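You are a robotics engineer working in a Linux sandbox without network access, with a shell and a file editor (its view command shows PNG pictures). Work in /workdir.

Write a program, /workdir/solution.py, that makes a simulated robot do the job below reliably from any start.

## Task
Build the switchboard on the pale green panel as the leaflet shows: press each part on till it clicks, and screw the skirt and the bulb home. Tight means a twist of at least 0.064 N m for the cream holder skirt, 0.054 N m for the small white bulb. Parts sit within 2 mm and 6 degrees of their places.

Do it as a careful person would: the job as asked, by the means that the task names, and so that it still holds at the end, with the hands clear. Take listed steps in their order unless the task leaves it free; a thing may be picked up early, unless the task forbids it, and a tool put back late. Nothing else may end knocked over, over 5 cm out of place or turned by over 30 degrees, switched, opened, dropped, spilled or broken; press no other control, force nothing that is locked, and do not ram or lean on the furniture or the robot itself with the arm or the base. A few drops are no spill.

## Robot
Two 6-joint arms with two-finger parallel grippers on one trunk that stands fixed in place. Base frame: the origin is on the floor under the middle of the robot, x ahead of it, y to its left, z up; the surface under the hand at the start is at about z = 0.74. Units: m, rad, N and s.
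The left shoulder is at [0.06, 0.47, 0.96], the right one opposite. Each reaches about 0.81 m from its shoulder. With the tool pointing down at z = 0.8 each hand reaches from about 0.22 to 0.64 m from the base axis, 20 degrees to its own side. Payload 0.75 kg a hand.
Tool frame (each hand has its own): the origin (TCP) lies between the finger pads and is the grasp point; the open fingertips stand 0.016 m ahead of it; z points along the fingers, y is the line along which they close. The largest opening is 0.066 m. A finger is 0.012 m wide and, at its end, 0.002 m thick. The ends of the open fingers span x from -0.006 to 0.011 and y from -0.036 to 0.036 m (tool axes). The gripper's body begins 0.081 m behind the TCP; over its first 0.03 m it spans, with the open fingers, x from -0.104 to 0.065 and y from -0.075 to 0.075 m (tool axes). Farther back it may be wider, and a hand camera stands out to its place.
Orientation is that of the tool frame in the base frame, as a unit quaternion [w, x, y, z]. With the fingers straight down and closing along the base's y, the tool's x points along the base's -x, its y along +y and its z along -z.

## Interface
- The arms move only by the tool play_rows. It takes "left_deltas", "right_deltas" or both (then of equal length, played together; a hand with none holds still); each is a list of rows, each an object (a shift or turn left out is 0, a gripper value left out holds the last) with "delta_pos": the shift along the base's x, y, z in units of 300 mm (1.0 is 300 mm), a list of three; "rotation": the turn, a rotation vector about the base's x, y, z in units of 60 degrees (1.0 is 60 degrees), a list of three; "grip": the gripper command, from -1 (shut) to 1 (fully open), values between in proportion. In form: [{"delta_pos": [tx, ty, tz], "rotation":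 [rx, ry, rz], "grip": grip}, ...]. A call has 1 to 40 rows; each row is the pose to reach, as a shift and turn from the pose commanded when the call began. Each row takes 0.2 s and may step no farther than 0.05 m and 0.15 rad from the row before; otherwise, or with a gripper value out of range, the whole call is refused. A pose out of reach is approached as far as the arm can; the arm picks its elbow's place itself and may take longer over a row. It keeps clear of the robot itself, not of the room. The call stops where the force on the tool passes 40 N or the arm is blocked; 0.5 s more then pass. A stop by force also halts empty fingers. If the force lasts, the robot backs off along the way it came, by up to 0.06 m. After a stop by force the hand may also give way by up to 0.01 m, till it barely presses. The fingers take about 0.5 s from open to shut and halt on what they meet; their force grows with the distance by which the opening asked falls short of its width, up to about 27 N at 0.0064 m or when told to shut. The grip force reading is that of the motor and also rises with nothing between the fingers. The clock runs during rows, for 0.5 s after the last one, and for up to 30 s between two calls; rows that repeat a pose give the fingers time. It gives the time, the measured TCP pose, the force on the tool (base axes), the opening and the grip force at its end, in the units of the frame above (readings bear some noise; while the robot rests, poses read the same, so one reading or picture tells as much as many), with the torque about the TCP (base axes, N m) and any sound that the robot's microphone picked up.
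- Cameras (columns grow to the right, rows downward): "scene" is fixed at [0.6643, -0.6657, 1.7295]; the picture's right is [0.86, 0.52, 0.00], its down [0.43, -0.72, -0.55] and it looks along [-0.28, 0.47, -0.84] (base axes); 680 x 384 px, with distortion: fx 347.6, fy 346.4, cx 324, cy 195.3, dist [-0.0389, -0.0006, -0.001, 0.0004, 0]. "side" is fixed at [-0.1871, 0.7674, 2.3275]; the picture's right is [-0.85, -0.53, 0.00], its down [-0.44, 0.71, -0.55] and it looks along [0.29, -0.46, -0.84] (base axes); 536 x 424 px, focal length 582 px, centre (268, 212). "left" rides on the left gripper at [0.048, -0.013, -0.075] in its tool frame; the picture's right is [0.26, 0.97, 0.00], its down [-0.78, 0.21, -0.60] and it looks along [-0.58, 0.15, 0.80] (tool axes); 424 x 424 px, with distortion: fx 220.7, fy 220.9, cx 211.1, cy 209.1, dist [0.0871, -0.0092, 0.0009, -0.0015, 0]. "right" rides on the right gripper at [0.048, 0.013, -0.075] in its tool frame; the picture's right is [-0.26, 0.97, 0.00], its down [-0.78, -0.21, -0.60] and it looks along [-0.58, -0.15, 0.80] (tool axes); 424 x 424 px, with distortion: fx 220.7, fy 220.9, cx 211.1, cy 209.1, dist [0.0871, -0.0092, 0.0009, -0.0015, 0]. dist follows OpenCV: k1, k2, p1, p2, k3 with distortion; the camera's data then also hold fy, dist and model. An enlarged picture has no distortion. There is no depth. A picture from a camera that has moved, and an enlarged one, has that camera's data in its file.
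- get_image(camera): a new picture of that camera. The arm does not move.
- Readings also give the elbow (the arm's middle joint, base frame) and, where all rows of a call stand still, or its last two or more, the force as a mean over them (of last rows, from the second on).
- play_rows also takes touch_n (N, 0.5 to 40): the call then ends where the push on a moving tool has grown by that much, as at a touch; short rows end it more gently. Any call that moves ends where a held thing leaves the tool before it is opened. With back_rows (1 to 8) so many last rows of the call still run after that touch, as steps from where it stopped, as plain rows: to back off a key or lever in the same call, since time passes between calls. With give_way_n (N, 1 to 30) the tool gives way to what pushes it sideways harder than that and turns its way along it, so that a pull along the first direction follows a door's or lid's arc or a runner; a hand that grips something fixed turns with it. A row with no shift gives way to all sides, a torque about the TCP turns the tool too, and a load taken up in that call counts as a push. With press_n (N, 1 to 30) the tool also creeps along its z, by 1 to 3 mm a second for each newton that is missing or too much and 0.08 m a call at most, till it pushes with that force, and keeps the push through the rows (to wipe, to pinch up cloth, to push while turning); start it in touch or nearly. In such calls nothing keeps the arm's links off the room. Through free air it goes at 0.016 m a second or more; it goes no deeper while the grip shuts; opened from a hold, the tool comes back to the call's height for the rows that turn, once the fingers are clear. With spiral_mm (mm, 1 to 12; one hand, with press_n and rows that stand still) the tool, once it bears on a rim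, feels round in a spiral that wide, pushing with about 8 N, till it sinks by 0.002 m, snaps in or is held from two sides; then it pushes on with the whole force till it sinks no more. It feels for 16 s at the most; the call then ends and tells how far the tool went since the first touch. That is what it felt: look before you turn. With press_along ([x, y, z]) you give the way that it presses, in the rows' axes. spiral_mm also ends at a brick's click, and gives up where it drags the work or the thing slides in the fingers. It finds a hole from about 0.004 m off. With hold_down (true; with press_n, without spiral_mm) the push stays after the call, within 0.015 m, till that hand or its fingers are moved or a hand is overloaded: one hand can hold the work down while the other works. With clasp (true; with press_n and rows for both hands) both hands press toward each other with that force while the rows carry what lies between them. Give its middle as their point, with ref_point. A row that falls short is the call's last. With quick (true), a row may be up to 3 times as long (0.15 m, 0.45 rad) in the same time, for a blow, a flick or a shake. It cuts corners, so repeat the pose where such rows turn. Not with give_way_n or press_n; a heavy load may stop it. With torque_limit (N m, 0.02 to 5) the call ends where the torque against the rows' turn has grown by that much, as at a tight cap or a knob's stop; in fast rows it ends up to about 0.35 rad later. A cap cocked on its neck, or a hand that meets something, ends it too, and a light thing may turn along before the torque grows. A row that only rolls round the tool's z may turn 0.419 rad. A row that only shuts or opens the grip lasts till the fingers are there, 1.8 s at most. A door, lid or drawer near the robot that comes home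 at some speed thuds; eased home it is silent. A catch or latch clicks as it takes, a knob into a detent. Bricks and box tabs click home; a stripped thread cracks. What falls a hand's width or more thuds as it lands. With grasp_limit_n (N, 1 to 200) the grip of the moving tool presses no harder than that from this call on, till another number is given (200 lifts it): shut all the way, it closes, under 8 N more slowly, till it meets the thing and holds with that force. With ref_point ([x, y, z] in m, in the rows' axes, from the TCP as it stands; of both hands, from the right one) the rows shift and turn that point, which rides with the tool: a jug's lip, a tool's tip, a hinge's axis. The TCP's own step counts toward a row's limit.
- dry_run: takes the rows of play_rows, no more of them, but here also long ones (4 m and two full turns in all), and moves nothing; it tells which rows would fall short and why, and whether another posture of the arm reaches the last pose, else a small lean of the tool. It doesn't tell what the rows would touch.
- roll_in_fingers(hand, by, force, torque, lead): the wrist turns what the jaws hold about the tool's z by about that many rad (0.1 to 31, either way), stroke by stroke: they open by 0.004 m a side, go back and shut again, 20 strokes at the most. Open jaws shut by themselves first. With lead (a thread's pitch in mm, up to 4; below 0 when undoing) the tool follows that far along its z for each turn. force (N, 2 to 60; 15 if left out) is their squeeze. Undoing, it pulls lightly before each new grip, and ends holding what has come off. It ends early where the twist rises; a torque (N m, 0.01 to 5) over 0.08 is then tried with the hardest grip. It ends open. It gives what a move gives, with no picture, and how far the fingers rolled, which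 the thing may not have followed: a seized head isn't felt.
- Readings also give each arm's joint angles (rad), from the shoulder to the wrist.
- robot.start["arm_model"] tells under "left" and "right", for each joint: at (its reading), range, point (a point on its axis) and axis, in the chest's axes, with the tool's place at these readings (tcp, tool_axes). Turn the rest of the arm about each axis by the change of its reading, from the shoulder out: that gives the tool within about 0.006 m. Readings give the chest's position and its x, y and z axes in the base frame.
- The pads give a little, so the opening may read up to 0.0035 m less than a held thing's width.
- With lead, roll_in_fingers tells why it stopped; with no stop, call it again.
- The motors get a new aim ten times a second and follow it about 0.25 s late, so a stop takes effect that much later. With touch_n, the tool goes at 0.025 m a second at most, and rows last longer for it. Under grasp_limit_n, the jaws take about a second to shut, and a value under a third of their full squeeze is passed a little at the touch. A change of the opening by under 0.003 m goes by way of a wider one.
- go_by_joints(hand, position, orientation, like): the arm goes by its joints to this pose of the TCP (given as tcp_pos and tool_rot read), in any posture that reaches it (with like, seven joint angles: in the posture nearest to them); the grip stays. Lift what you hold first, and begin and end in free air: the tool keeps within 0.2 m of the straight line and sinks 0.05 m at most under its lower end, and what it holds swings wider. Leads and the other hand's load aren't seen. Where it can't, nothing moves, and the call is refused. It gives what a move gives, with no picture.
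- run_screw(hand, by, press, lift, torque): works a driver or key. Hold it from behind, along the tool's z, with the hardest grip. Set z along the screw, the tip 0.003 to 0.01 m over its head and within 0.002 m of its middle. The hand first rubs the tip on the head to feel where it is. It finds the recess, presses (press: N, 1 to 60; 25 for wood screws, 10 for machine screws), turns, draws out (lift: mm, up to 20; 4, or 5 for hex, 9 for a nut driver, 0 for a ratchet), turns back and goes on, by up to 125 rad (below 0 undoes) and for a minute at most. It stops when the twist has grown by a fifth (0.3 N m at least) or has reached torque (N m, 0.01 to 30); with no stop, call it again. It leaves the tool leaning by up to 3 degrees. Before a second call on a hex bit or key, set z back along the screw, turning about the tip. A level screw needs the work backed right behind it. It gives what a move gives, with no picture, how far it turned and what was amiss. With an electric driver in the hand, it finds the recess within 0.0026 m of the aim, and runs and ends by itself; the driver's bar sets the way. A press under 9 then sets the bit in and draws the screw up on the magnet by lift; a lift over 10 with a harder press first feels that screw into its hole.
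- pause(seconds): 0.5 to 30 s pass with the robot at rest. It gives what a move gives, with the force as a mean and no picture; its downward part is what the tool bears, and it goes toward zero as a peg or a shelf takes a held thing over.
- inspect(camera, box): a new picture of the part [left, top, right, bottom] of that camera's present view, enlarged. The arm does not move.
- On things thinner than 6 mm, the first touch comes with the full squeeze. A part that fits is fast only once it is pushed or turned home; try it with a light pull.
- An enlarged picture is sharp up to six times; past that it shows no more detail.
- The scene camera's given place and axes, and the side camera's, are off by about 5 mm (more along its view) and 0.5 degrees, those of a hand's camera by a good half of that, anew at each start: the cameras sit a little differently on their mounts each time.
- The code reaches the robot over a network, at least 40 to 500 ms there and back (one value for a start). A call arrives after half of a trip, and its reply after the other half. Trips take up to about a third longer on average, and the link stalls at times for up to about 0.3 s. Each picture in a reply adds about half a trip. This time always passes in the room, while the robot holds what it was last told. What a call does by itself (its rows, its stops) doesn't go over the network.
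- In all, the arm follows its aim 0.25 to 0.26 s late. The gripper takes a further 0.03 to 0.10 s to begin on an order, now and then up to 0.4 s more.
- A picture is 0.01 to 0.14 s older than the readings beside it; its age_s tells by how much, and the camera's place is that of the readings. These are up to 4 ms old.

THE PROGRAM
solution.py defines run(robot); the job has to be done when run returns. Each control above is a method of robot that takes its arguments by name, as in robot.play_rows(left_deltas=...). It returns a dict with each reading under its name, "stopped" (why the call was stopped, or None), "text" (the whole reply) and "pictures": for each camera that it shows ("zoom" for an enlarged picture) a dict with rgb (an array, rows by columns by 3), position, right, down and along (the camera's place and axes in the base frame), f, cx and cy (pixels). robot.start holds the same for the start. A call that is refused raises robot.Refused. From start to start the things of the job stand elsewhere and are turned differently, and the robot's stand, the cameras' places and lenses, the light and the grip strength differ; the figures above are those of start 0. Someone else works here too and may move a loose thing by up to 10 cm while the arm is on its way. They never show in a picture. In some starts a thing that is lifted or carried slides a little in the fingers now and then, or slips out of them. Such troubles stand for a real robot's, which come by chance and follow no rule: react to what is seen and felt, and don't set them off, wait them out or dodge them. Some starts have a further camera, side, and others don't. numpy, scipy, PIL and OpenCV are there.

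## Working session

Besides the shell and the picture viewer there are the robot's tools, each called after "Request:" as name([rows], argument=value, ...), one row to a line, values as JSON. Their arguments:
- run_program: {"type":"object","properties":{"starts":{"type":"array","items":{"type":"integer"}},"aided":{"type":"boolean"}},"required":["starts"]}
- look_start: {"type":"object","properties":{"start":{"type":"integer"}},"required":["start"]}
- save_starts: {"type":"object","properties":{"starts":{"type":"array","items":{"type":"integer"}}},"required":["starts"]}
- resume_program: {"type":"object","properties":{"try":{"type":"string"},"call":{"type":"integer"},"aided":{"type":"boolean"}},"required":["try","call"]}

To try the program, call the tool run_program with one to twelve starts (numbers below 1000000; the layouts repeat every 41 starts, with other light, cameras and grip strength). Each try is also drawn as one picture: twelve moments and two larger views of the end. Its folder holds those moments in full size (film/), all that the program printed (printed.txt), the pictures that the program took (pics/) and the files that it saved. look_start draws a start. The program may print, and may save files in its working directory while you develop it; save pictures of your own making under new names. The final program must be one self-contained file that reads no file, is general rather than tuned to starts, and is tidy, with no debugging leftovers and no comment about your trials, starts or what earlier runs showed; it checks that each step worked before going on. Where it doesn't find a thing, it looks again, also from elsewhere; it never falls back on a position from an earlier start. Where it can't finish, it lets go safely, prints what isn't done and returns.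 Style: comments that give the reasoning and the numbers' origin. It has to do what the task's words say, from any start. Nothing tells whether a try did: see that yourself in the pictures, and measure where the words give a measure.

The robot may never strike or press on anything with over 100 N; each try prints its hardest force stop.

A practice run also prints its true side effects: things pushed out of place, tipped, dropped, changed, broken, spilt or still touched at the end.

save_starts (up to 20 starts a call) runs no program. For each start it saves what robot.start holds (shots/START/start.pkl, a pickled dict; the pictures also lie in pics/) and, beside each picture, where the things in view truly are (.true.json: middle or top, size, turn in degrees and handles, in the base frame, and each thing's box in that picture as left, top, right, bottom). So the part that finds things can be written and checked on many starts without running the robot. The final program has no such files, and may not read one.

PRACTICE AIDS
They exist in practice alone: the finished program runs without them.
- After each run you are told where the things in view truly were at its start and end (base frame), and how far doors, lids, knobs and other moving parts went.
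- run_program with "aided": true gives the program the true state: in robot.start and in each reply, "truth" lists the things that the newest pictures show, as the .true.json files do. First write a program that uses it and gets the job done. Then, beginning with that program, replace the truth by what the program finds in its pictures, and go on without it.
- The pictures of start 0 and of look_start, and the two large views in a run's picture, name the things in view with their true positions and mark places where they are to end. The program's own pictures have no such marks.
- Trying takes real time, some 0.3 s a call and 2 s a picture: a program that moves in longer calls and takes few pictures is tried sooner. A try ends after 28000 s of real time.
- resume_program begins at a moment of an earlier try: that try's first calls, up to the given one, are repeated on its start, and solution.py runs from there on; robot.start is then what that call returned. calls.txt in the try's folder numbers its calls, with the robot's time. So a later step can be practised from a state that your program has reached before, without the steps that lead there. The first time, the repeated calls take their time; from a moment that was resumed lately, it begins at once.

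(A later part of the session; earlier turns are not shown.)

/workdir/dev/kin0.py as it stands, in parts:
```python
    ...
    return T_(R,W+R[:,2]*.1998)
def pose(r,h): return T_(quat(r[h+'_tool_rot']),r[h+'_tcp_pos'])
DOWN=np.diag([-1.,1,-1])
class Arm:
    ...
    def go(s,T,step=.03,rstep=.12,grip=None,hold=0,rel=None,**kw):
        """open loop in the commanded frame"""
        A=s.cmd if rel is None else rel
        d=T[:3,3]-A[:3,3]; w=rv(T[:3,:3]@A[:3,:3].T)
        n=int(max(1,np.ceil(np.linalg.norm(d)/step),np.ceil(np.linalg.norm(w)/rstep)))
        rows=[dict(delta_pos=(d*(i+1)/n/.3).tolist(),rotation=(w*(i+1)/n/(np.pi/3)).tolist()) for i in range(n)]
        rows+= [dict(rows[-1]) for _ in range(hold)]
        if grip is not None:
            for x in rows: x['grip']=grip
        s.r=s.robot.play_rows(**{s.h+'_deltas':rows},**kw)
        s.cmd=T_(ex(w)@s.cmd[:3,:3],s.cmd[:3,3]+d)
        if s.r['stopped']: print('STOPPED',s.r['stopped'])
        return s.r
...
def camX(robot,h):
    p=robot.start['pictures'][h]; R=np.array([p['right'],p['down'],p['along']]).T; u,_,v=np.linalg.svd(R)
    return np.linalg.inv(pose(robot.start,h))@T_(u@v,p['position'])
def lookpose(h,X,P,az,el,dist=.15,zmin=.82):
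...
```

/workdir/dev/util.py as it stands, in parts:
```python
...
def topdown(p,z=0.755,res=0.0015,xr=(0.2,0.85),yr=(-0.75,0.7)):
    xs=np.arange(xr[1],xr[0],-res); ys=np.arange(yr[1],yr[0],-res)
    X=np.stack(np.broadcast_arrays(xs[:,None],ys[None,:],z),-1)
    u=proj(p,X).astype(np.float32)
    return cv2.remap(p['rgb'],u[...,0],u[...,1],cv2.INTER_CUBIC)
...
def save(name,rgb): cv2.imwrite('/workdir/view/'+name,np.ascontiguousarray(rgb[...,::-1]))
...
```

View /workdir/view/a.png

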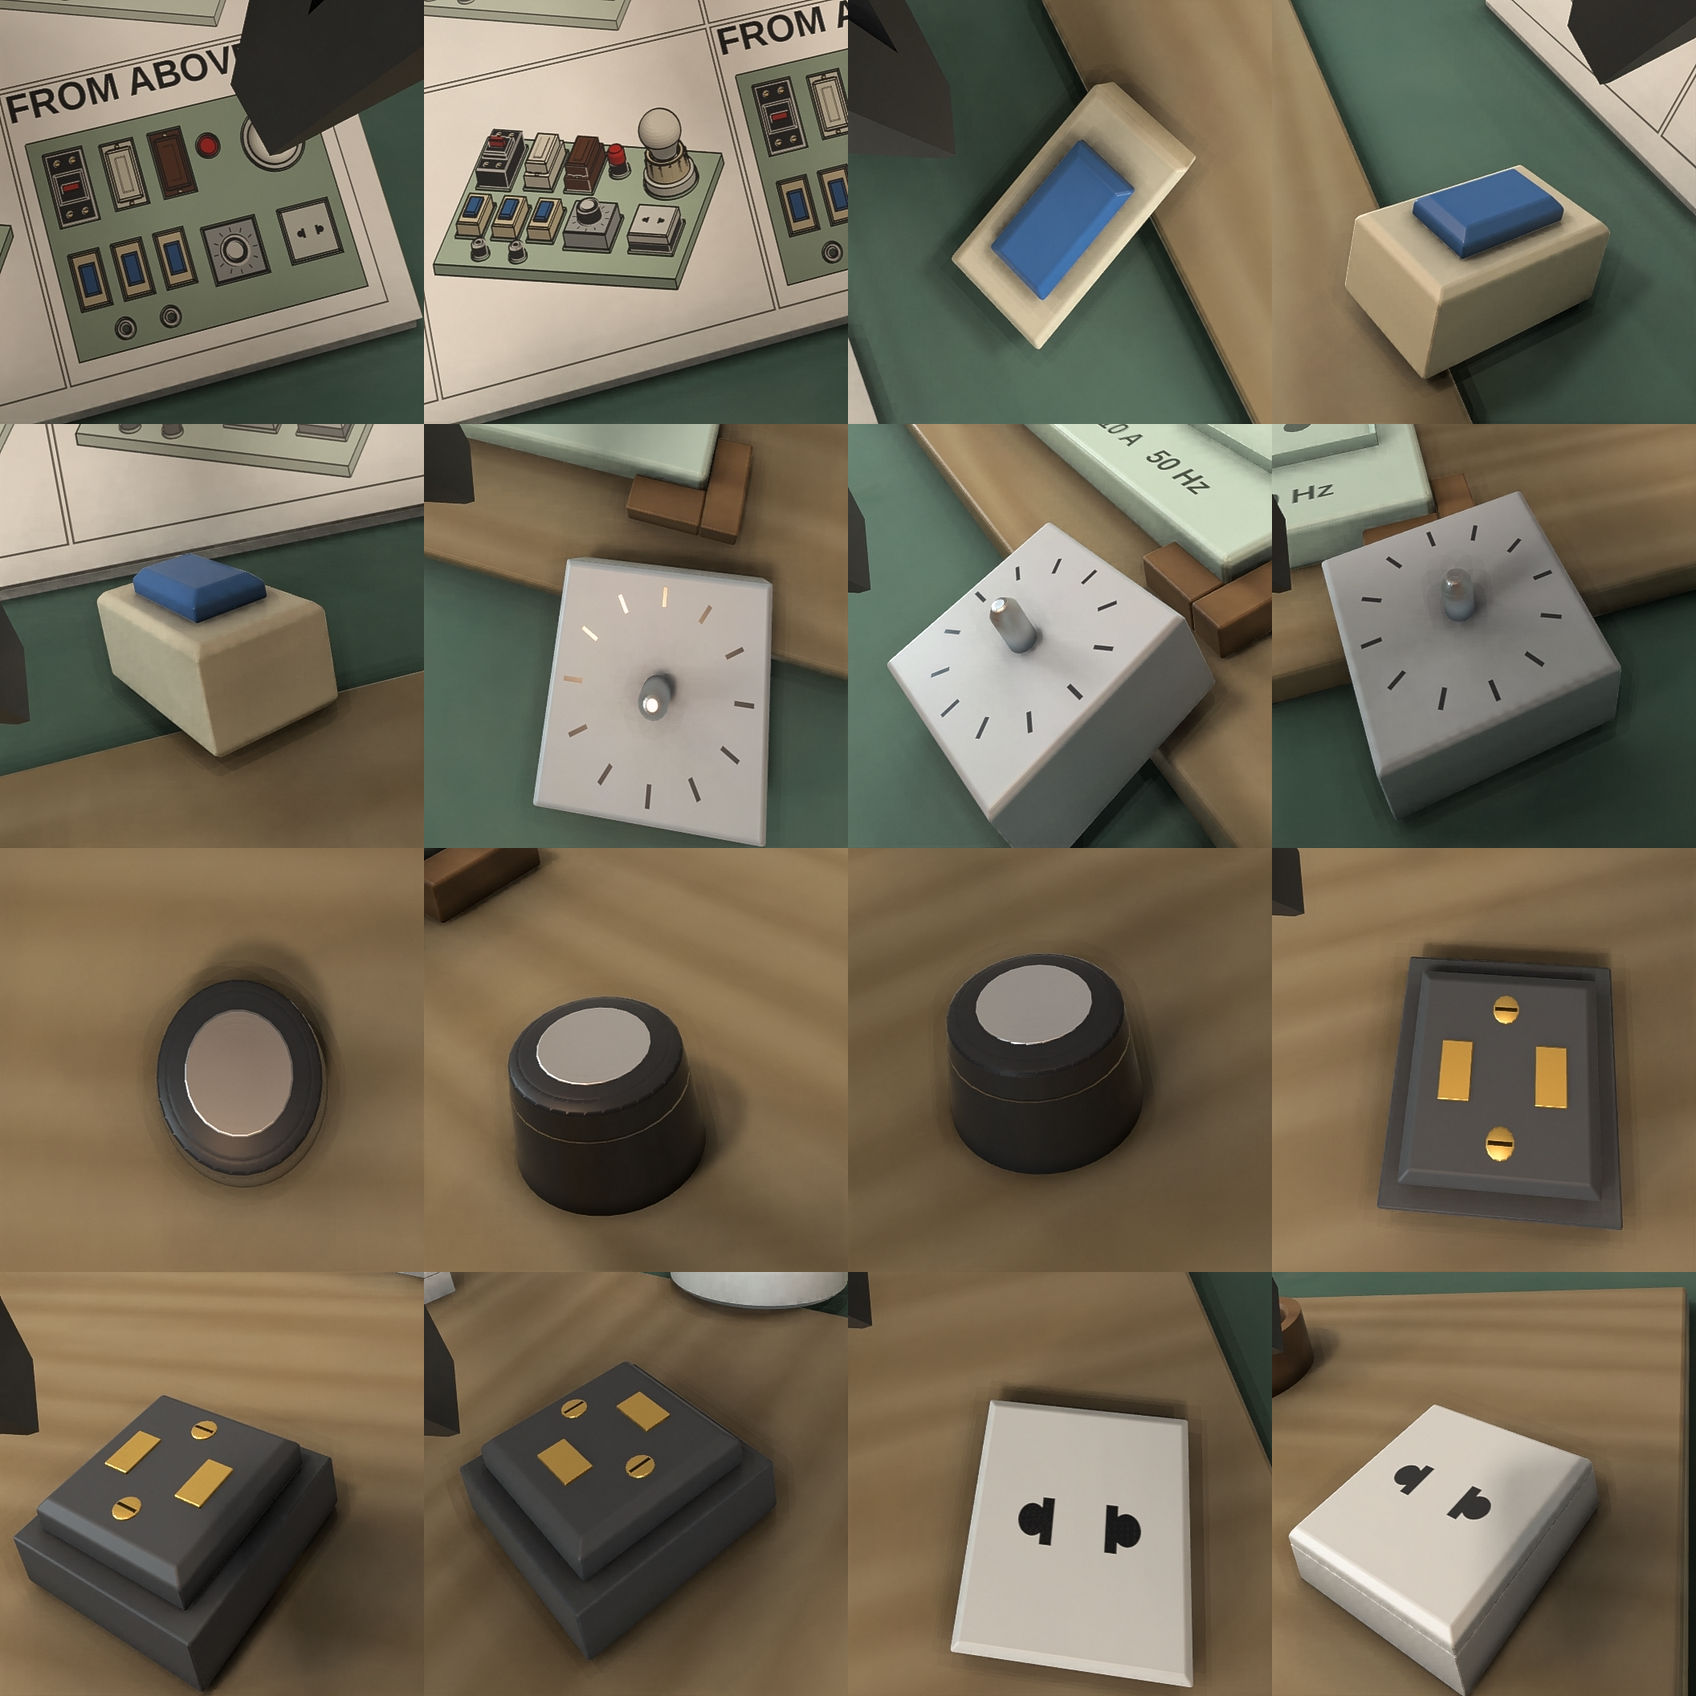

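View /workdir/view/b.png

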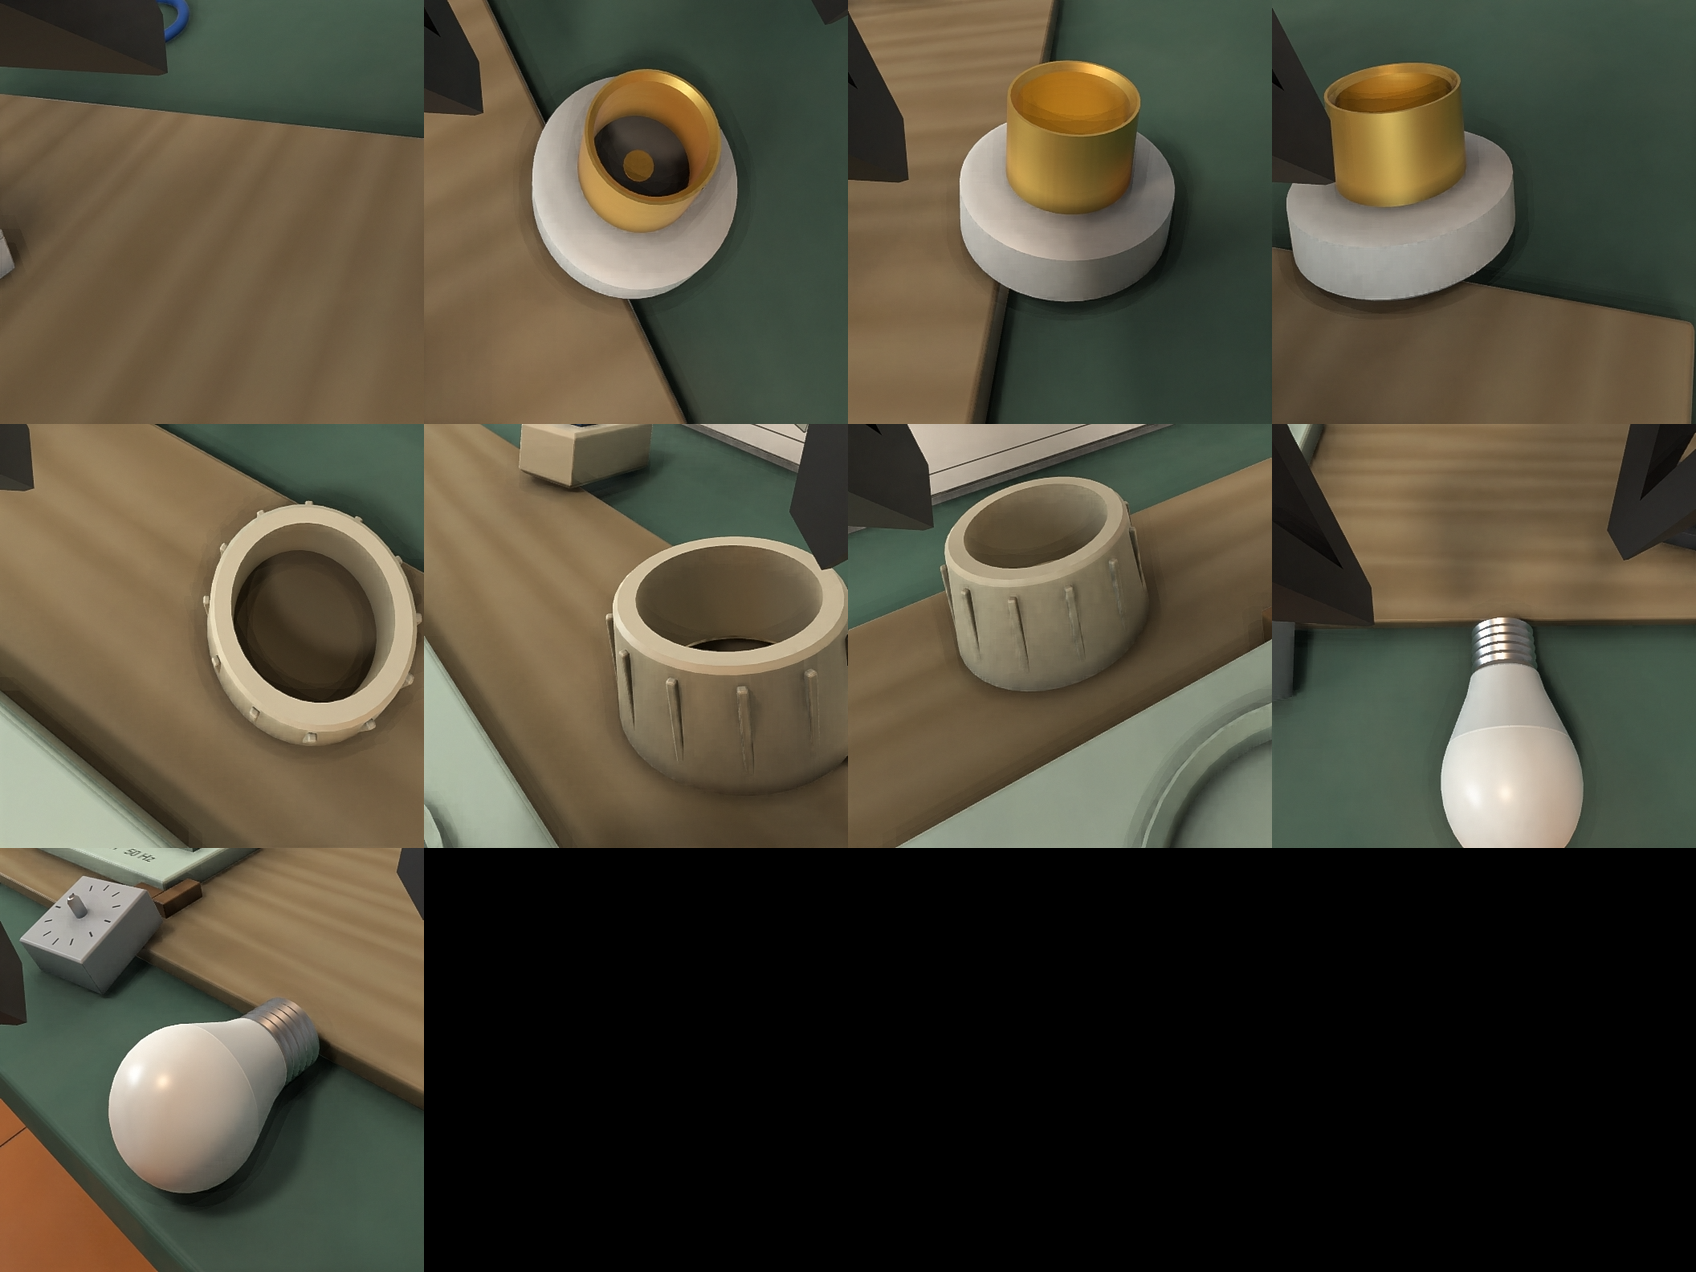

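```bash
cd /workdir
cat > dev/panels.py <<'EOF'
import sys; sys.path.insert(0,'/workdir/dev')
from ba0 import *
DOT=np.array([(0,0),(0,-38),(0,-76),(-6,-129),(-6,-198),(-45,-19),(-45,-59),(78,-4),(78,-52),(78,-96),(85,-131),(78,-190)])/1e3
np.set_printoptions(precision=3,suppress=True,linewidth=200)
out=[]
for s in range(40):
    st=pickle.load(open(f'shots/{s}/start.pkl','rb')); est=[]
    for c in ('scene','side'):
        im=topdown(st['pictures'][c],z=.765,res=.001,xr=(.25,.65),yr=(-.4,.35)).astype(np.float32)
        g=im[...,1]; t=np.zeros((210,290),np.float32)
        m=((im[...,1]>im[...,0]*1.0)&(g>120)).astype(np.float32)
        rel=cv2.GaussianBlur(g,(0,0),8)-cv2.GaussianBlur(g,(0,0),2.5)
        box=cv2.boxFilter(m,-1,(260,180))
        sc=np.zeros_like(g)
        for d in DOT-[.02,-.103]:
            sc+=np.clip(np.roll(rel,(int(round(d[0]*1e3)),int(round(d[1]*1e3))),(0,1)),0,15)
        sc*=box>.85*box.max(); i,j=np.unravel_index(sc.argmax(),sc.shape)
        est.append((sc.max()*box.max(),.65-i*.001-.02,.35-j*.001+.103))
    o=np.array(max(est)[1:]); out.append(o)
    P=DOT+o
    def need(p,dmax,free):
        best=99
        for y in (.47,-.47):
            v=p-[.06,y]
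            for a in range(0,70):
                sft=.2*np.sin(np.radians(a)); dz=.782+.2*np.cos(np.radians(a))-.96
                h=np.linalg.norm(v)-sft if free else min(np.linalg.norm(v-[sft,0]),np.hypot(v[0],abs(v[1])-sft))
                if np.hypot(h,dz)<=dmax: best=min(best,a); break
        return best
    print(s,o,np.array(min(est)[1:])-o,[need(P[k],.58,k in(5,6,10,11)) for k in range(12)])
np.save('dev/panels.npy',np.array(out))
EOF
python3 dev/panels.py
```

```text
0 [ 0.394 -0.068] [0.019 0.015] [0, 0, 0, 0, 0, 0, 0, 0, 0, 0, 0, 0]
1 [0.42  0.177] [-0.011  0.01 ] [0, 0, 0, 0, 0, 0, 0, 0, 0, 3, 11, 16]
2 [ 0.463 -0.025] [-0.002 -0.015] [9, 0, 0, 0, 0, 0, 0, 32, 16, 6, 1, 0]
3 [ 0.405 -0.01 ] [0.049 0.049] [0, 0, 0, 0, 0, 0, 0, 18, 4, 0, 0, 0]
4 [ 0.419 -0.068] [-0.035  0.001] [0, 0, 0, 0, 0, 0, 0, 5, 0, 0, 0, 0]
5 [0.425 0.062] [-0.014  0.017] [0, 0, 2, 0, 0, 0, 0, 11, 26, 18, 7, 0]
6 [0.411 0.124] [0.004 0.017] [0, 0, 0, 0, 0, 0, 0, 0, 3, 16, 17, 3]
7 [ 0.411 -0.019] [-0.012 -0.014] [0, 0, 0, 0, 0, 0, 0, 17, 3, 0, 0, 0]
8 [0.468 0.096] [-0.009 -0.011] [0, 1, 12, 6, 0, 0, 0, 14, 28, 49, 23, 11]
9 [0.408 0.101] [ 0.018 -0.017] [0, 0, 0, 0, 0, 0, 0, 0, 8, 21, 11, 0]
10 [0.422 0.008] [-0.015  0.025] [3, 0, 0, 0, 0, 0, 0, 27, 14, 2, 0, 0]
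11 [ 0.409 -0.023] [ 0.005 -0.003] [0, 0, 0, 0, 0, 0, 0, 15, 1, 0, 0, 0]
12 [0.405 0.083] [ 0.051 -0.001] [0, 0, 0, 0, 0, 0, 0, 0, 13, 18, 7, 0]
13 [ 0.415 -0.018] [-0.034  0.014] [0, 0, 0, 0, 0, 0, 0, 19, 4, 0, 0, 0]
14 [0.466 0.124] [-0.229  0.304] [0, 0, 3, 14, 0, 0, 0, 7, 19, 33, 29, 15]
15 [0.462 0.03 ] [-0.015 -0.048] [7, 13, 2, 0, 0, 1, 0, 33, 34, 19, 10, 0]
16 [0.408 0.074] [0.005 0.021] [0, 0, 2, 0, 0, 0, 0, 2, 16, 16, 6, 0]
17 [0.358 0.037] [-0.003 -0.006] [0, 0, 0, 0, 0, 0, 0, 0, 4, 0, 0, 0]
18 [ 0.42  -0.021] [-0.007 -0.005] [0, 0, 0, 0, 0, 0, 0, 19, 5, 0, 0, 0]
19 [ 0.407 -0.029] [0.005 0.007] [0, 0, 0, 0, 0, 0, 0, 13, 0, 0, 0, 0]
20 [ 0.427 -0.058] [-0.015 -0.011] [0, 0, 0, 0, 0, 0, 0, 10, 0, 0, 0, 0]
21 [ 0.463 -0.008] [ 0.001 -0.012] [14, 3, 0, 0, 0, 0, 0, 39, 21, 10, 3, 0]
22 [0.409 0.077] [-0.008 -0.001] [0, 0, 2, 0, 0, 0, 0, 2, 16, 18, 7, 0]
23 [0.462 0.231] [-0.212  0.051] [0, 0, 0, 0, 4, 0, 0, 0, 0, 3, 10, 19]
24 [0.462 0.084] [ 0.003 -0.004] [0, 2, 13, 1, 0, 0, 0, 15, 30, 39, 20, 7]
25 [0.417 0.134] [-0.005  0.002] [0, 0, 0, 2, 0, 0, 0, 0, 2, 14, 19, 6]
26 [0.419 0.083] [-0.026 -0.011] [0, 0, 3, 0, 0, 0, 0, 3, 17, 23, 10, 0]
27 [0.418 0.095] [-0.014 -0.014] [0, 0, 0, 0, 0, 0, 0, 0, 13, 26, 12, 0]
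28 [0.41  0.076] [-0.004 -0.003] [0, 0, 3, 0, 0, 0, 0, 2, 16, 18, 7, 0]
29 [0.408 0.092] [-0.001 -0.01 ] [0, 0, 0, 0, 0, 0, 0, 0, 11, 22, 9, 0]
30 [0.409 0.029] [-0.003 -0.014] [0, 0, 0, 0, 0, 0, 0, 16, 16, 3, 0, 0]
31 [ 0.41  -0.014] [ 0.003 -0.005] [0, 0, 0, 0, 0, 0, 0, 18, 4, 0, 0, 0]
32 [0.415 0.094] [-0.032 -0.125] [0, 0, 0, 0, 0, 0, 0, 0, 13, 25, 11, 0]
33 [0.403 0.189] [ 0.006 -0.014] [0, 0, 0, 0, 0, 0, 0, 0, 0, 0, 5, 15]
34 [ 0.417 -0.022] [-0.024  0.006] [0, 0, 0, 0, 0, 0, 0, 18, 4, 0, 0, 0]
35 [0.409 0.077] [-0.002  0.008] [0, 0, 2, 0, 0, 0, 0, 2, 16, 18, 7, 0]
36 [0.416 0.185] [0.035 0.021] [0, 0, 0, 0, 0, 0, 0, 0, 0, 0, 8, 17]
37 [0.406 0.085] [ 0.001 -0.015] [0, 0, 0, 0, 0, 0, 0, 0, 13, 19, 8, 0]
38 [0.399 0.184] [ 0.018 -0.002] [0, 0, 0, 0, 0, 0, 0, 0, 0, 0, 5, 13]
39 [0.407 0.071] [-0.001  0.015] [0, 0, 1, 0, 0, 0, 0, 3, 17, 15, 5, 0]
```

```bash
cd /workdir
cat > dev/lag0.py <<'EOF'
import sys; sys.path.insert(0,'/workdir/dev')
from ba0 import *
np.set_printoptions(precision=2,suppress=True,linewidth=200)
log=pickle.load(open('runs/005_start0/log.pkl','rb'))
def jac(q,h='right'):
    T=fk(q,h); J=np.zeros((6,6))
    for i in range(6):
        B=fk(q+np.eye(6)[i]*1e-6,h); J[:,i]=np.r_[B[:3,3]-T[:3,3],rv(B[:3,:3]@T[:3,:3].T)]/1e-6
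    return J
def grav(q):
    a=q[1]+.197; b=q[1]+q[2]; R=ry(b)@rz(q[3])@ry(q[4]); t=R[:,2]
    ax4=ry(b)[:,2]; ax5=ry(b)@rz(q[3])[:,1]; m=np.cross(t,[0,0,-1])
    return np.array([0,1.0*np.sin(a)+.55*np.sin(b)+.2*t[0],.55*np.sin(b)+.2*t[0],.2*m@ax4,.2*m@ax5,0])
L=[];TAU=[];G=[];S=[]
prev=None
for l in log:
    r=l['r']; q=ik(pose(r,'right'),'right'); c=ik(l['cmd'],'right')
    if prev is not None:
        # direction at the end of the Cartesian line
        B=l['cmd']; A=prev; d=T_(ex(rv(A[:3,:3]@B[:3,:3].T)*.25)@B[:3,:3],B[:3,3]*.75+A[:3,3]*.25); dq=c-ik(d,'right')
        L.append(q-c); TAU.append(jac(q).T@np.r_[r['right_ft_force'],r['right_wrist_torque']]); G.append(grav(q)); S.append(dq)
    prev=l['cmd']
L,TAU,G,S=map(np.array,(L,TAU,G,S))
for j in range(6):
    A=np.c_[L[:,j],G[:,j],np.ones(len(L))]; k=np.linalg.lstsq(A,TAU[:,j],rcond=None)[0]
    ok=abs(S[:,j])>.015; s=np.sign(S[ok,j]); B=np.c_[np.ones(ok.sum()),G[ok,j],s]; w=np.linalg.lstsq(B,np.degrees(L[ok,j]),rcond=None)[0]
    print(j+1,'K,g,c',k,'res',(A@k-TAU[:,j]).std().round(3),'sd',TAU[:,j].std().round(2),'| lag c,g,w',w,'res',(B@w-np.degrees(L[ok,j])).std().round(2),ok.sum(),G[:,j].mean().round(2))
EOF
python3 dev/lag0.py
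```

```text
1 K,g,c [-31.9    0.    -0.08] res 0.974 sd 0.98 | lag c,g,w [-0.2   0.   -0.02] res 0.26 38 0.0
2 K,g,c [35.9   3.46 -2.47] res 1.403 sd 1.53 | lag c,g,w [ 0.    0.34 -0.84] res 0.4 40 1.03
3 K,g,c [132.91  51.15 -24.14] res 3.596 sd 4.3 | lag c,g,w [-0.32  1.17 -0.37] res 0.62 38 0.49
4 K,g,c [-1.19  0.79 -0.  ] res 0.297 sd 0.3 | lag c,g,w [ 0.44 -8.13 -0.19] res 0.69 38 0.0
5 K,g,c [  2.27 -27.27   1.02] res 2.505 sd 2.6 | lag c,g,w [ 0.61 -4.12 -0.27] res 0.83 40 0.0
6 K,g,c [0.15 0.   0.01] res 0.043 sd 0.04 | lag c,g,w [-0.4   0.   -0.07] res 0.66 43 0.0
```

```bash
mkdir -p /workdir/src; cd /workdir; cat > src/a_geometry.py <<'EOF'
import itertools

import cv2
import numpy as np
from scipy.optimize import least_squares
from scipy.spatial.transform import Rotation

MM = 0.001
DEG = np.pi / 180
UP = np.array([0.0, 0.0, 1.0])


# ---------------------------------------------------------------------------------------------
# Poses and pictures
# ---------------------------------------------------------------------------------------------

def spin(axis, angle):
    """Turn about the x (0), y (1) or z (2) axis; `angle` may be an array."""
    angle = np.asarray(angle, float)
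    i, j = (axis + 1) % 3, (axis + 2) % 3
    m = np.zeros(angle.shape + (3, 3))
    m[..., axis, axis] = 1
    m[..., i, i] = m[..., j, j] = np.cos(angle)
    m[..., j, i] = np.sin(angle)
    m[..., i, j] = -m[..., j, i]
    return m


def turn(vector):
    return Rotation.from_rotvec(vector).as_matrix()


def turn_vector(matrix):
    return Rotation.from_matrix(matrix).as_rotvec()


def frame(rotation=np.eye(3), position=(0, 0, 0)):
    """4 x 4 pose; both arguments may carry leading array axes."""
    rotation, position = np.asarray(rotation, float), np.asarray(position, float)
    t = np.zeros(np.broadcast_shapes(rotation.shape[:-2], position.shape[:-1]) + (4, 4))
    t[..., :3, :3], t[..., :3, 3], t[..., 3, 3] = rotation, position, 1
    return t


def inverse(t):
    back = np.swapaxes(t[..., :3, :3], -1, -2)
    return frame(back, -(back @ t[..., :3, 3:])[..., 0])


def carry(t, points):
    """Points (n x 3) taken through one pose or through a stack of poses."""
    return np.asarray(points, float) @ np.swapaxes(t[..., :3, :3], -1, -2) + t[..., None, :3, 3]


def shifted(t, offset):
    return frame(t[..., :3, :3], t[..., :3, 3] + offset)


def unit(v):
    v = np.asarray(v, float)
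    return v / np.maximum(np.linalg.norm(v, axis=-1, keepdims=True), 1e-12)


def angle_between(a, b):
    return np.arccos(np.clip(np.sum(unit(a) * unit(b), -1), -1, 1))


def gap(a, b):
    """Distance and angle from one pose to another."""
    return (np.linalg.norm(a[:3, 3] - b[:3, 3]),
            np.linalg.norm(turn_vector(a[:3, :3] @ b[:3, :3].T)))


def blend(a, b, share):
    rotation = turn(share * turn_vector(b[:3, :3] @ a[:3, :3].T)) @ a[:3, :3]
    return frame(rotation, a[:3, 3] + share * (b[:3, 3] - a[:3, 3]))


def camera_pose(picture):
    u, _, vt = np.linalg.svd(np.array([picture[k] for k in ("right", "down", "along")]).T)
    return frame(u @ vt, picture["position"])


class View:
    """An enlarged picture (these have no distortion) with the pose of its camera."""

    def __init__(self, picture, pose):
        self.rgb = np.asarray(picture["rgb"])
        self.f = float(picture["f"])
        self.centre = np.array([picture["cx"], picture["cy"]], float)
        self.size = np.array(self.rgb.shape[1::-1])
        self.pose = pose

    @property
    def eye(self):
        return self.pose[:3, 3]

    def project(self, points):
        """Pixels and depths of points in the base frame."""
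        c = (points - self.eye) @ self.pose[:3, :3]
        depth = np.maximum(c[..., 2], 1e-4)
        return c[..., :2] * (self.f / depth)[..., None] + self.centre, depth

    def contains(self, pixels, margin=0):
        return ((pixels >= margin) & (pixels <= self.size - 1 - margin)).all(-1)

    def rays(self, pixels):
        flat = (np.asarray(pixels, float) - self.centre) / self.f
        return np.concatenate([flat, np.ones_like(flat[..., :1])], -1) @ self.pose[:3, :3].T

    def on_level(self, pixels, z):
        """Where the pixels' rays meet the level plane at height z."""
        rays = self.rays(pixels)
        return self.eye + rays * ((z - self.eye[2]) / np.minimum(rays[..., 2], -1e-6))[..., None]
EOF
cat > src/b_arm.py <<'EOF'
# ---------------------------------------------------------------------------------------------
# The arms
# ---------------------------------------------------------------------------------------------

# Link lengths from robot.start["arm_model"]. The left arm is the right one with joints 1, 4 and
# 6 counted the other way round, so one set of formulas serves both.
UPPER_ARM, ELBOW_BEND = np.hypot(0.06, 0.3), np.arctan2(0.06, 0.3)
FOREARM, HAND = 0.3, 0.1998
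# The joints' ranges, less room for calibration offsets and lag. The elbow and the wrist pitch
# also keep off their straight positions, where friction alone reads as 40 N.
JOINT_LOW = np.array([-2.9, -1.7, 0.74, -2.9, 0.25, -2.9])
JOINT_HIGH = np.array([2.9, 1.16, 2.9, 2.9, 2.1, 2.9])
# Half the dead band that friction gives each joint, and the sag under the arm's weight, as
# small steps up and down show them. They only start the running estimate in Arm.
PLAY = np.array([0.17, 1.1, 0.55, 0.35, 0.3, 0.2]) * DEG
SAG = np.array([0.0, 0.2, 1.0, 0.0, -0.5, 0.0]) * DEG
DOWNWARD = np.diag([-1.0, 1.0, -1.0])
FULL_OPENING = 0.066


def forward(q, shoulder):
    """Tool pose(s) at joint angles q."""
    q = np.moveaxis(np.asarray(q, float), -1, 0)
    upper, fore = q[1] + ELBOW_BEND, q[1] + q[2]
    out = UPPER_ARM * np.sin(upper) + FOREARM * np.sin(fore)
    wrist = np.stack([out * np.cos(q[0]), out * np.sin(q[0]),
                      UPPER_ARM * np.cos(upper) + FOREARM * np.cos(fore)], -1)
    rotation = spin(2, q[0]) @ spin(1, fore) @ spin(2, q[3]) @ spin(1, q[4]) @ spin(2, q[5])
    return frame(rotation, shoulder + wrist + HAND * rotation[..., 2])


def backward(tool, shoulder):
    """Joint angles (elbow up, wrist pitched down) for tool pose(s); too far gives a straight arm."""
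    x, y, z = np.moveaxis(tool[..., :3, 3] - HAND * tool[..., :3, 2] - shoulder, -1, 0)
    cosine = (x * x + y * y + z * z - UPPER_ARM ** 2 - FOREARM ** 2) / (2 * UPPER_ARM * FOREARM)
    elbow = np.arccos(np.clip(cosine, -1, 1))
    upper = (np.arctan2(np.hypot(x, y), z)
             - np.arctan2(FOREARM * np.sin(elbow), UPPER_ARM + FOREARM * np.cos(elbow)))
    waist = np.arctan2(y, x)
    m = np.swapaxes(spin(2, waist) @ spin(1, upper + elbow), -1, -2) @ tool[..., :3, :3]
    return np.stack([waist, upper - ELBOW_BEND, elbow + ELBOW_BEND,
                     np.arctan2(m[..., 1, 2], m[..., 0, 2]),
                     np.arccos(np.clip(m[..., 2, 2], -1, 1)),
                     np.arctan2(m[..., 2, 1], -m[..., 2, 0])], -1)


class Halted(Exception):
    """A move that should have been free was stopped."""


class Arm:
    """One arm, addressed in true joint angles: the readings plus the calibrated offsets."""

    def __init__(self, robot, name):
        self.robot, self.name = robot, name
        self.side = 1 if name == "left" else -1
        start = robot.start
        self.shoulder = np.array(start["arm_model"][name]["point"][1]) + start["chest position"]
        self.lens = start["pictures"][name]
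        self.note(start)
        self.given_mount = inverse(self.read_pose) @ camera_pose(self.lens)
        self.mount = self.given_mount
        self.offsets = np.zeros(6)
        self.base = np.eye(4)
        self.aim = self.read.copy()
        self.grip = 1.0
        # A joint that last moved in direction s rests at aim + sag - s * play. A Kalman filter
        # a joint keeps (sag, play) up to date.
        self.lag = np.stack([SAG, PLAY], -1)
        self.lag_doubt = np.array([np.diag([0.7 * DEG, 0.3 * w]) ** 2 for w in PLAY])

    def note(self, reply):
        """Take over the readings of a reply."""
        def value(key):
            return np.array(reply[f"{self.name}_{key}"], float)

        rotation = Rotation.from_quat(np.roll(value("tool_rot"), -1)).as_matrix()
        self.read_pose = frame(rotation, value("tcp_pos"))
        self.read = backward(self.read_pose, self.shoulder)
        self.force, self.torque = value("ft_force"), value("wrist_torque")
        self.width, self.squeeze = float(value("width")), float(value("finger_force"))
        self.reply = reply

    # ----- kinematics

    @property
    def q(self):
        return self.read + self.offsets

    @property
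    def pose(self):
        return self.pose_at(self.q)

    def pose_at(self, q):
        return self.base @ forward(q, self.shoulder)

    def joints_for(self, tool):
        return backward(inverse(self.base) @ tool, self.shoulder)

    def room(self, q):
        """How far (rad) joint angles are from the nearest limit; below 0 they are out of range."""
        read = q - self.offsets
        return np.minimum(read - JOINT_LOW, JOINT_HIGH - read).min(-1)

    def jacobian(self, q):
        here, moved = self.pose_at(q), self.pose_at(q + 1e-6 * np.eye(6))
        return np.hstack([moved[:, :3, 3] - here[:3, 3],
                          turn_vector(moved[:, :3, :3] @ here[:3, :3].T)]).T / 1e-6

    # ----- moving

    def play(self, aims, grips=None, **options):
        """Send the joint aims as rows, splitting steps that are too long for one row."""
        grips = [self.grip] * len(aims) if grips is None else grips
        steps, last = [], self.aim
        for aim, grip in zip(aims, grips):
            distance, angle = gap(forward(last, self.shoulder), forward(aim, self.shoulder))
            count = int(max(distance / 0.046, angle / 0.138)) + 1
            steps += [(last + (aim - last) * (k + 1) / count, grip) for k in range(count)]
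            last = aim
        for first in range(0, len(steps), 40):
            origin, rows = forward(self.aim, self.shoulder), []
            for aim, grip in steps[first:first + 40]:
                tool = forward(aim, self.shoulder)
                rotation = turn_vector(tool[:3, :3] @ origin[:3, :3].T)
                rows.append({"delta_pos": ((tool[:3, 3] - origin[:3, 3]) / 0.3).tolist(),
                             "rotation": (rotation / (60 * DEG)).tolist(), "grip": float(grip)})
            self.note(self.robot.play_rows(**{f"{self.name}_deltas": rows}, **options))
            self.aim, self.grip = aim, grip
            if self.reply["stopped"]:
                # The robot has dropped the rest of the rows; it now aims about where it is.
                self.aim = self.read - self.lag[:, 0]
                break
        return self.reply["stopped"]

    def aims_for(self, path):
        """Aims that lead each joint by its dead band, and the way each joint moves last."""
        aims, last, ways = [], self.q, np.zeros(6)
        for q in path:
            # Steps under 0.03 degrees are within the readings' noise and keep the old way.
            moving = np.abs(q - last) > 0.03 * DEG
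            ways = np.where(moving, np.sign(q - last), ways)
            last = np.where(moving, q, last)
            aims.append(q - self.offsets - self.lag[:, 0] + ways * self.lag[:, 1])
        return aims, ways

    def follow(self, path, rest=1, grip=None):
        """Go through free air along true joint angles, then stand still for `rest` rows."""
        before = self.read
        aims, ways = self.aims_for(path)
        aims += [aims[-1]] * rest
        stopped = self.play(aims, None if grip is None else [grip] * len(aims))
        if stopped:
            raise Halted(stopped)
        travel = np.linalg.norm((self.read - before)[:5])
        for j in range(6):
            self.lag_doubt[j, 0, 0] += (0.03 * DEG) ** 2 + (min(travel, 0.6) * 0.8 * DEG) ** 2
            if ways[j] and abs(self.read[j] - before[j]) > 0.15 * DEG:
                h = np.array([1.0, -ways[j]])
                spread = self.lag_doubt[j] @ h
                gain = spread / (h @ spread + (0.13 * DEG) ** 2)
                self.lag[j] += gain * (self.read[j] - self.aim[j] - h @ self.lag[j])
                self.lag_doubt[j] -= np.outer(gain, spread)

    def joint_line(self, start, goal):
        """Joint angles from start to goal, a row apart."""
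        fine = start + np.linspace(0, 1, 9)[:, None] * (goal - start)
        tools = self.pose_at(fine)
        distance, angle = np.max([gap(a, b) for a, b in zip(tools, tools[1:])], 0) * 8
        count = int(max(distance / 0.038, angle / 0.115, np.abs(goal - start).max() / 0.2)) + 1
        return [start + (goal - start) * (k + 1) / count for k in range(count)]

    def straight_line(self, start, goal, step=0.02):
        """Joint angles along a straight way of the tool."""
        distance, angle = gap(start, goal)
        count = int(max(distance / step, angle / 0.1)) + 1
        return list(self.joints_for(np.array([blend(start, goal, (k + 1) / count)
                                              for k in range(count)])))

    def move(self, goal, step=0.02, rest=1, grip=None):
        self.follow(self.straight_line(self.pose, goal, step), rest, grip)

    def settle(self, goal, within=0.7 * MM, tries=4):
        """Work off what friction left of the way to the goal; gives the distance that remains."""
        for _ in range(tries):
            distance, angle = gap(self.pose, goal)
            if distance < within and angle < 0.8 * DEG:
                break
            self.follow([self.joints_for(goal)])
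        return gap(self.pose, goal)[0]

    def jump(self, q):
        """Go by the robot's own joint move, after which the aim is known exactly."""
        aim = q - self.offsets
        tool = forward(aim, self.shoulder)
        like = np.insert(aim * [-self.side, 1, 1, -self.side, 1, -self.side], 2, 0)
        orientation = np.roll(Rotation.from_matrix(tool[:3, :3]).as_quat(), 1)
        self.note(self.robot.go_by_joints(hand=self.name, position=tool[:3, 3].tolist(),
                                          orientation=orientation.tolist(), like=like.tolist()))
        self.aim = aim

    # ----- looking

    def look(self, points=None, margin=1.15):
        """An enlarged picture round the given points (the whole view without them)."""
        size = self.lens["rgb"].shape[0]
        middle, half = np.full(2, size / 2), size / 2
        if points is not None:
            c = carry(inverse(self.pose @ self.mount), points)
            flat = np.clip(c[:, :2] / np.maximum(c[:, 2:], 1e-3), -1.2, 1.2)
            r2 = (flat ** 2).sum(1, keepdims=True)
            k1, k2 = self.lens["dist"][:2]
            pixels = (flat * (1 + k1 * r2 + k2 * r2 ** 2) * self.lens["f"]
                      + [self.lens["cx"], self.lens["cy"]]).clip(0, size)
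            # Enlarging more than six times adds no detail.
            half = np.clip(np.ptp(pixels, axis=0).max() / 2 * margin, size / 12, size / 2)
            middle = np.clip((pixels.min(0) + pixels.max(0)) / 2, half, size - half)
        box = np.clip(np.round(np.r_[middle - half, middle + half]), 0, size).astype(int)
        picture = self.robot.inspect(camera=self.name, box=box.tolist())["pictures"]["zoom"]
        read = backward(camera_pose(picture) @ inverse(self.given_mount), self.shoulder)
        view = View(picture, self.pose_at(read + self.offsets) @ self.mount)
        view.read, view.tool, view.width = read, self.pose_at(read + self.offsets), self.width
        return view
EOF
cat > build.py <<'EOF'
import glob,sys
src=''.join(open(f).read().rstrip('\n')+'\n\n\n' for f in sorted(glob.glob('/workdir/src/*.py'))).rstrip('\n')+'\n'
open('/workdir/dev/lib.py','w').write(src)
if len(sys.argv)>1: open('/workdir/solution.py','w').write(src+'\n\n'+open(sys.argv[1]).read())
else: open('/workdir/solution.py','w').write(src)
EOF
cat > dev/m_cal.py <<'EOF'
import pickle
def run(robot):
    np.set_printoptions(precision=2,suppress=True,linewidth=200)
    O=np.load('/workdir/dev/panels.npy')[0]+[.015,0]; C=np.r_[O+[.02,-.103],.765]
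    corners=C+np.array([[a*.085,b*.125,0] for a in(-1,1) for b in(-1,1)])
    A={h:Arm(robot,h) for h in('left','right')}; rng=np.random.default_rng(1); log=[]
    park={h:a.joints_for(frame(spin(2,-a.side*.3)@DOWNWARD,[.33,a.side*.42,1.0])) for h,a in A.items()}
    for h,a in A.items(): a.jump(park[h])
    for h,a in A.items():
        n=6000
        R=spin(2,rng.uniform(-np.pi,np.pi,n))@DOWNWARD; R=turn(np.c_[rng.normal(size=(n,2))*.4,np.zeros(n)])@R
        d=R@unit([-.25,0,1]); cam=C-d*rng.uniform(.2,.36,(n,1)); T=frame(R,cam-R@a.mount[:3,3]); q=a.joints_for(T)
        ok=(a.room(q)>0)&(T[:,2,3]>.88)&(T[:,0,3]<C[0]+.06)&(d[:,2]<-.6)&(abs(q[:,3])<1.3); q=q[ok]; print(len(q))
        pick=[0]
        for i in range(29): pick.append(np.linalg.norm((q[:,None]-q[pick])*[3,3,2,1.5,1.5,.5],axis=2).min(1).argmax())
        q=q[pick]; q=q[np.argsort(q[:,5])]
        for g in q:
            a.follow(a.joint_line(a.q,g),rest=2); e=(a.q-g)/DEG
            v=a.look(corners,1.0); log.append((h,v.__dict__,a.given_mount,a.shoulder))
            print(h,e,gap(a.pose,a.pose_at(g))[0]*1e3,a.lag.T.ravel()/DEG)
        a.follow(a.joint_line(a.q,park[h]))
    pickle.dump(log,open('log.pkl','wb'))
    # the left gripper seen from the right camera
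    l,r=A['left'],A['right']; log=[]
    r.follow(r.joint_line(r.q,r.joints_for(frame(spin(2,1.35)@spin(1,-.85)@DOWNWARD,[.33,-.08,.97]))))
    for g,yaw in ((1,-1.57-.2),(1,-.2),(1,1.57-.2),(1,-3.14-.2),(-1,-1.57-.2)):
        l.follow(l.joint_line(l.q,l.joints_for(frame(spin(2,yaw)@DOWNWARD,[.36,.13,.94]))),rest=3,grip=g)
        for pts in ([[0,0,.03],[0,0,-.22]],[[0,0,.03],[0,0,-.09]]):
            v=r.look(carry(l.pose,pts)); log.append((v.__dict__,l.read,l.width))
    pickle.dump(log,open('grip.pkl','wb'))
    log=[]
    l.follow(l.joint_line(l.q,park['left'])); r.follow(r.joint_line(r.q,park['right']))
    for a in (l,r):
        for g in (1,0,-1):
            a.follow([a.q],rest=5,grip=g)
            log.append((a.name,a.look().__dict__)); log.append((a.name,a.look(carry(a.pose,[[0,-.045,.016],[0,.045,.016]])).__dict__))
    pickle.dump(log,open('fingers.pkl','wb'))
EOF
python3 build.py dev/m_cal.py
```

```text
(no output)
```

Request:
run_program(starts=[0])

```text
start 0: the program ran to its end; ended at 315 s after 161 calls; force stops 0; side effects: none; picture: runs/008_start0/film.png
truly, at the start (base frame, m): black circuit breaker middle [0.453, 0.325, 0.761], turned 171.0 degrees; white fuse base middle [0.517, 0.093, 0.758], turned 111.0 degrees; white fuse carrier middle [0.558, 0.234, 0.762], turned 137.0 degrees; brown fuse base middle [0.626, 0.149, 0.755], turned 118.0 degrees; brown fuse carrier middle [0.521, 0.173, 0.762], turned 170.0 degrees; cream light switch middle [0.618, -0.129, 0.758], turned 110.0 degrees; cream light switch middle [0.323, 0.069, 0.761], turned -112.0 degrees; cream light switch middle [0.43, 0.037, 0.761], turned 161.0 degrees; rubber cable bush middle [0.292, 0.309, 0.748], turned 177.0 degrees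; rubber cable bush middle [0.385, 0.263, 0.748], turned 73.0 degrees; pilot lamp body middle [0.637, 0.074, 0.752], turned -161.0 degrees; red lamp lens middle [0.42, 0.266, 0.748], turned -18.0 degrees; grey fan regulator middle [0.301, -0.304, 0.763], turned -82.0 degrees; black regulator knob middle [0.497, -0.379, 0.757], turned -52.0 degrees; outlet contact base middle [0.369, -0.514, 0.759], turned -109.0 degrees; white outlet cover middle [0.498, -0.55, 0.755], turned -111.0 degrees
truly, at the end (base frame, m): black circuit breaker middle [0.453, 0.325, 0.761], turned 171.0 degrees; white fuse base middle [0.517, 0.093, 0.758], turned 111.0 degrees; white fuse carrier middle [0.558, 0.234, 0.762], turned 137.0 degrees; brown fuse base middle [0.626, 0.149, 0.755], turned 118.0 degrees; brown fuse carrier middle [0.521, 0.173, 0.762], turned 170.0 degrees; cream light switch middle [0.618, -0.129, 0.758], turned 110.0 degrees; cream light switch middle [0.323, 0.069, 0.761], turned -112.0 degrees; cream light switch middle [0.43, 0.037, 0.761], turned 161.0 degrees; rubber cable bush middle [0.292, 0.309, 0.748], turned 177.0 degrees; rubber cable bush middle [0.385, 0.263, 0.748], turned 73.0 degrees; pilot lamp body middle [0.637, 0.074, 0.752], turned -161.0 degrees; red lamp lens middle [0.42, 0.266, 0.748], turned -18.0 degrees; grey fan regulator middle [0.301, -0.304, 0.763], turned -82.0 degrees; black regulator knob middle [0.497, -0.379, 0.757], turned -52.0 degrees; outlet contact base middle [0.369, -0.514, 0.759], turned -109.0 degrees; white outlet cover middle [0.498, -0.55, 0.755], turned -111.0 degrees
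0.47  0.19  0.7   0.46  0.13  0.31  0.2 ]
right [-0.26 -0.03  0.18  0.2  -0.11 -0.69] 1.2692377293627557 [-0.11  1.34  0.51 -0.07  0.02 -0.17  0.19  0.7   0.46  0.13  0.31  0.2 ]
right [ 0.09 -0.28 -0.15  0.22 -0.06  0.38] 3.1983178969213295 [-0.02  1.08  0.37  0.13 -0.03  0.19  0.19  0.7   0.47  0.13  0.31  0.2 ]
right [ 0.12 -0.31  0.29  0.15  0.01 -0.14] 1.8312623801238574 [ 0.09  0.81  0.62  0.26 -0.02  0.06  0.19  0.72  0.49  0.13  0.31  0.2 ]
right [-0.13  0.49 -0.12 -0.32 -0.36  0.16] 4.343748637467454 [-0.03  1.25  0.52 -0.04 -0.35  0.21  0.18  0.75  0.49  0.13  0.3   0.2 ]
right [ 0.22 -0.14 -0.11 -0.02  0.3   0.09] 1.856405074961065 [ 0.17  1.12  0.42 -0.06 -0.07  0.29  0.18  0.75  0.49  0.13  0.3   0.2 ]
right [-0.18 -0.46  0.05 -0.13 -0.33 -0.36] 2.5765666874943065 [ 0.    0.71  0.47 -0.18 -0.38 -0.04  0.18  0.77  0.49  0.13  0.3   0.2 ]
right [-0.14 -1.25  0.2  -0.25  0.44  0.81] 4.135021018748253 [-0.12 -0.42  0.65 -0.41  0.04  0.72  0.18  0.72  0.49  0.13  0.3   0.2 ]
right [ 0.15  1.37 -0.14  0.52 -0.05 -0.57] 11.321154912989758 [ 0.02  0.82  0.53  0.07 -0.01  0.18  0.18  0.66  0.49  0.15  0.3   0.2 ]
right [-0.35 -0.22 -0.05  0.9  -0.03 -1.06] 2.1000884044864936 [-0.31  0.62  0.48  0.89 -0.04 -0.81  0.18  0.66  0.49  0.13  0.3   0.2 ]
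right [ 0.2   0.5  -0.49 -1.15  0.47  0.62] 4.088604310371135 [-0.12  1.08  0.04 -0.18  0.39 -0.22  0.18  0.64  0.47  0.13  0.29  0.2 ]
right [ 0.08  0.24  0.48  0.33 -0.43  0.21] 4.925559112253674 [-0.05  1.29  0.48  0.13 -0.   -0.03  0.18  0.65  0.45  0.13  0.28  0.2 ]
right [-0.08  0.2  -0.49 -0.25  0.35  0.12] 1.7397306993400694 [-0.12  1.48  0.02 -0.1   0.32  0.08  0.18  0.65  0.45  0.14  0.27  0.2 ]
right [ 0.18 -0.61  0.39 -0.03 -0.5   0.59] 2.3219537181064775 [ 0.05  0.91  0.39 -0.13 -0.14  0.63  0.17  0.65  0.45  0.14  0.26  0.2 ]
right [-0.11 -0.15  0.21  0.11 -0.08 -0.38] 1.2841155393810977 [-0.06  0.77  0.58 -0.03 -0.21  0.28  0.17  0.65  0.46  0.14  0.26  0.2 ]
right [ 0.01  0.31 -0.27 -0.17  0.16 -0.28] 1.6889304129207392 [-0.04  1.06  0.32 -0.19 -0.06  0.02  0.17  0.65  0.46  0.14  0.26  0.2 ]
right [-0.22  0.18  0.18  1.63 -0.19 -1.4 ] 1.400185985239711 [-0.25  1.22  0.49  1.34 -0.24 -1.29  0.18  0.66  0.46  0.14  0.26  0.2 ]
right [ 0.27  0.16 -0.85 -1.06  0.59  1.59] 5.124564203209554 [ 0.    1.37 -0.28  0.37  0.31  0.2   0.18  0.65  0.43  0.12  0.25  0.2 ]
right [-0.89 -0.51  0.37 -0.32  0.29 -1.34] 4.000416749439911 [-0.82  0.9   0.05  0.07  0.58 -1.02  0.17  0.64  0.42  0.12  0.25  0.17]
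```

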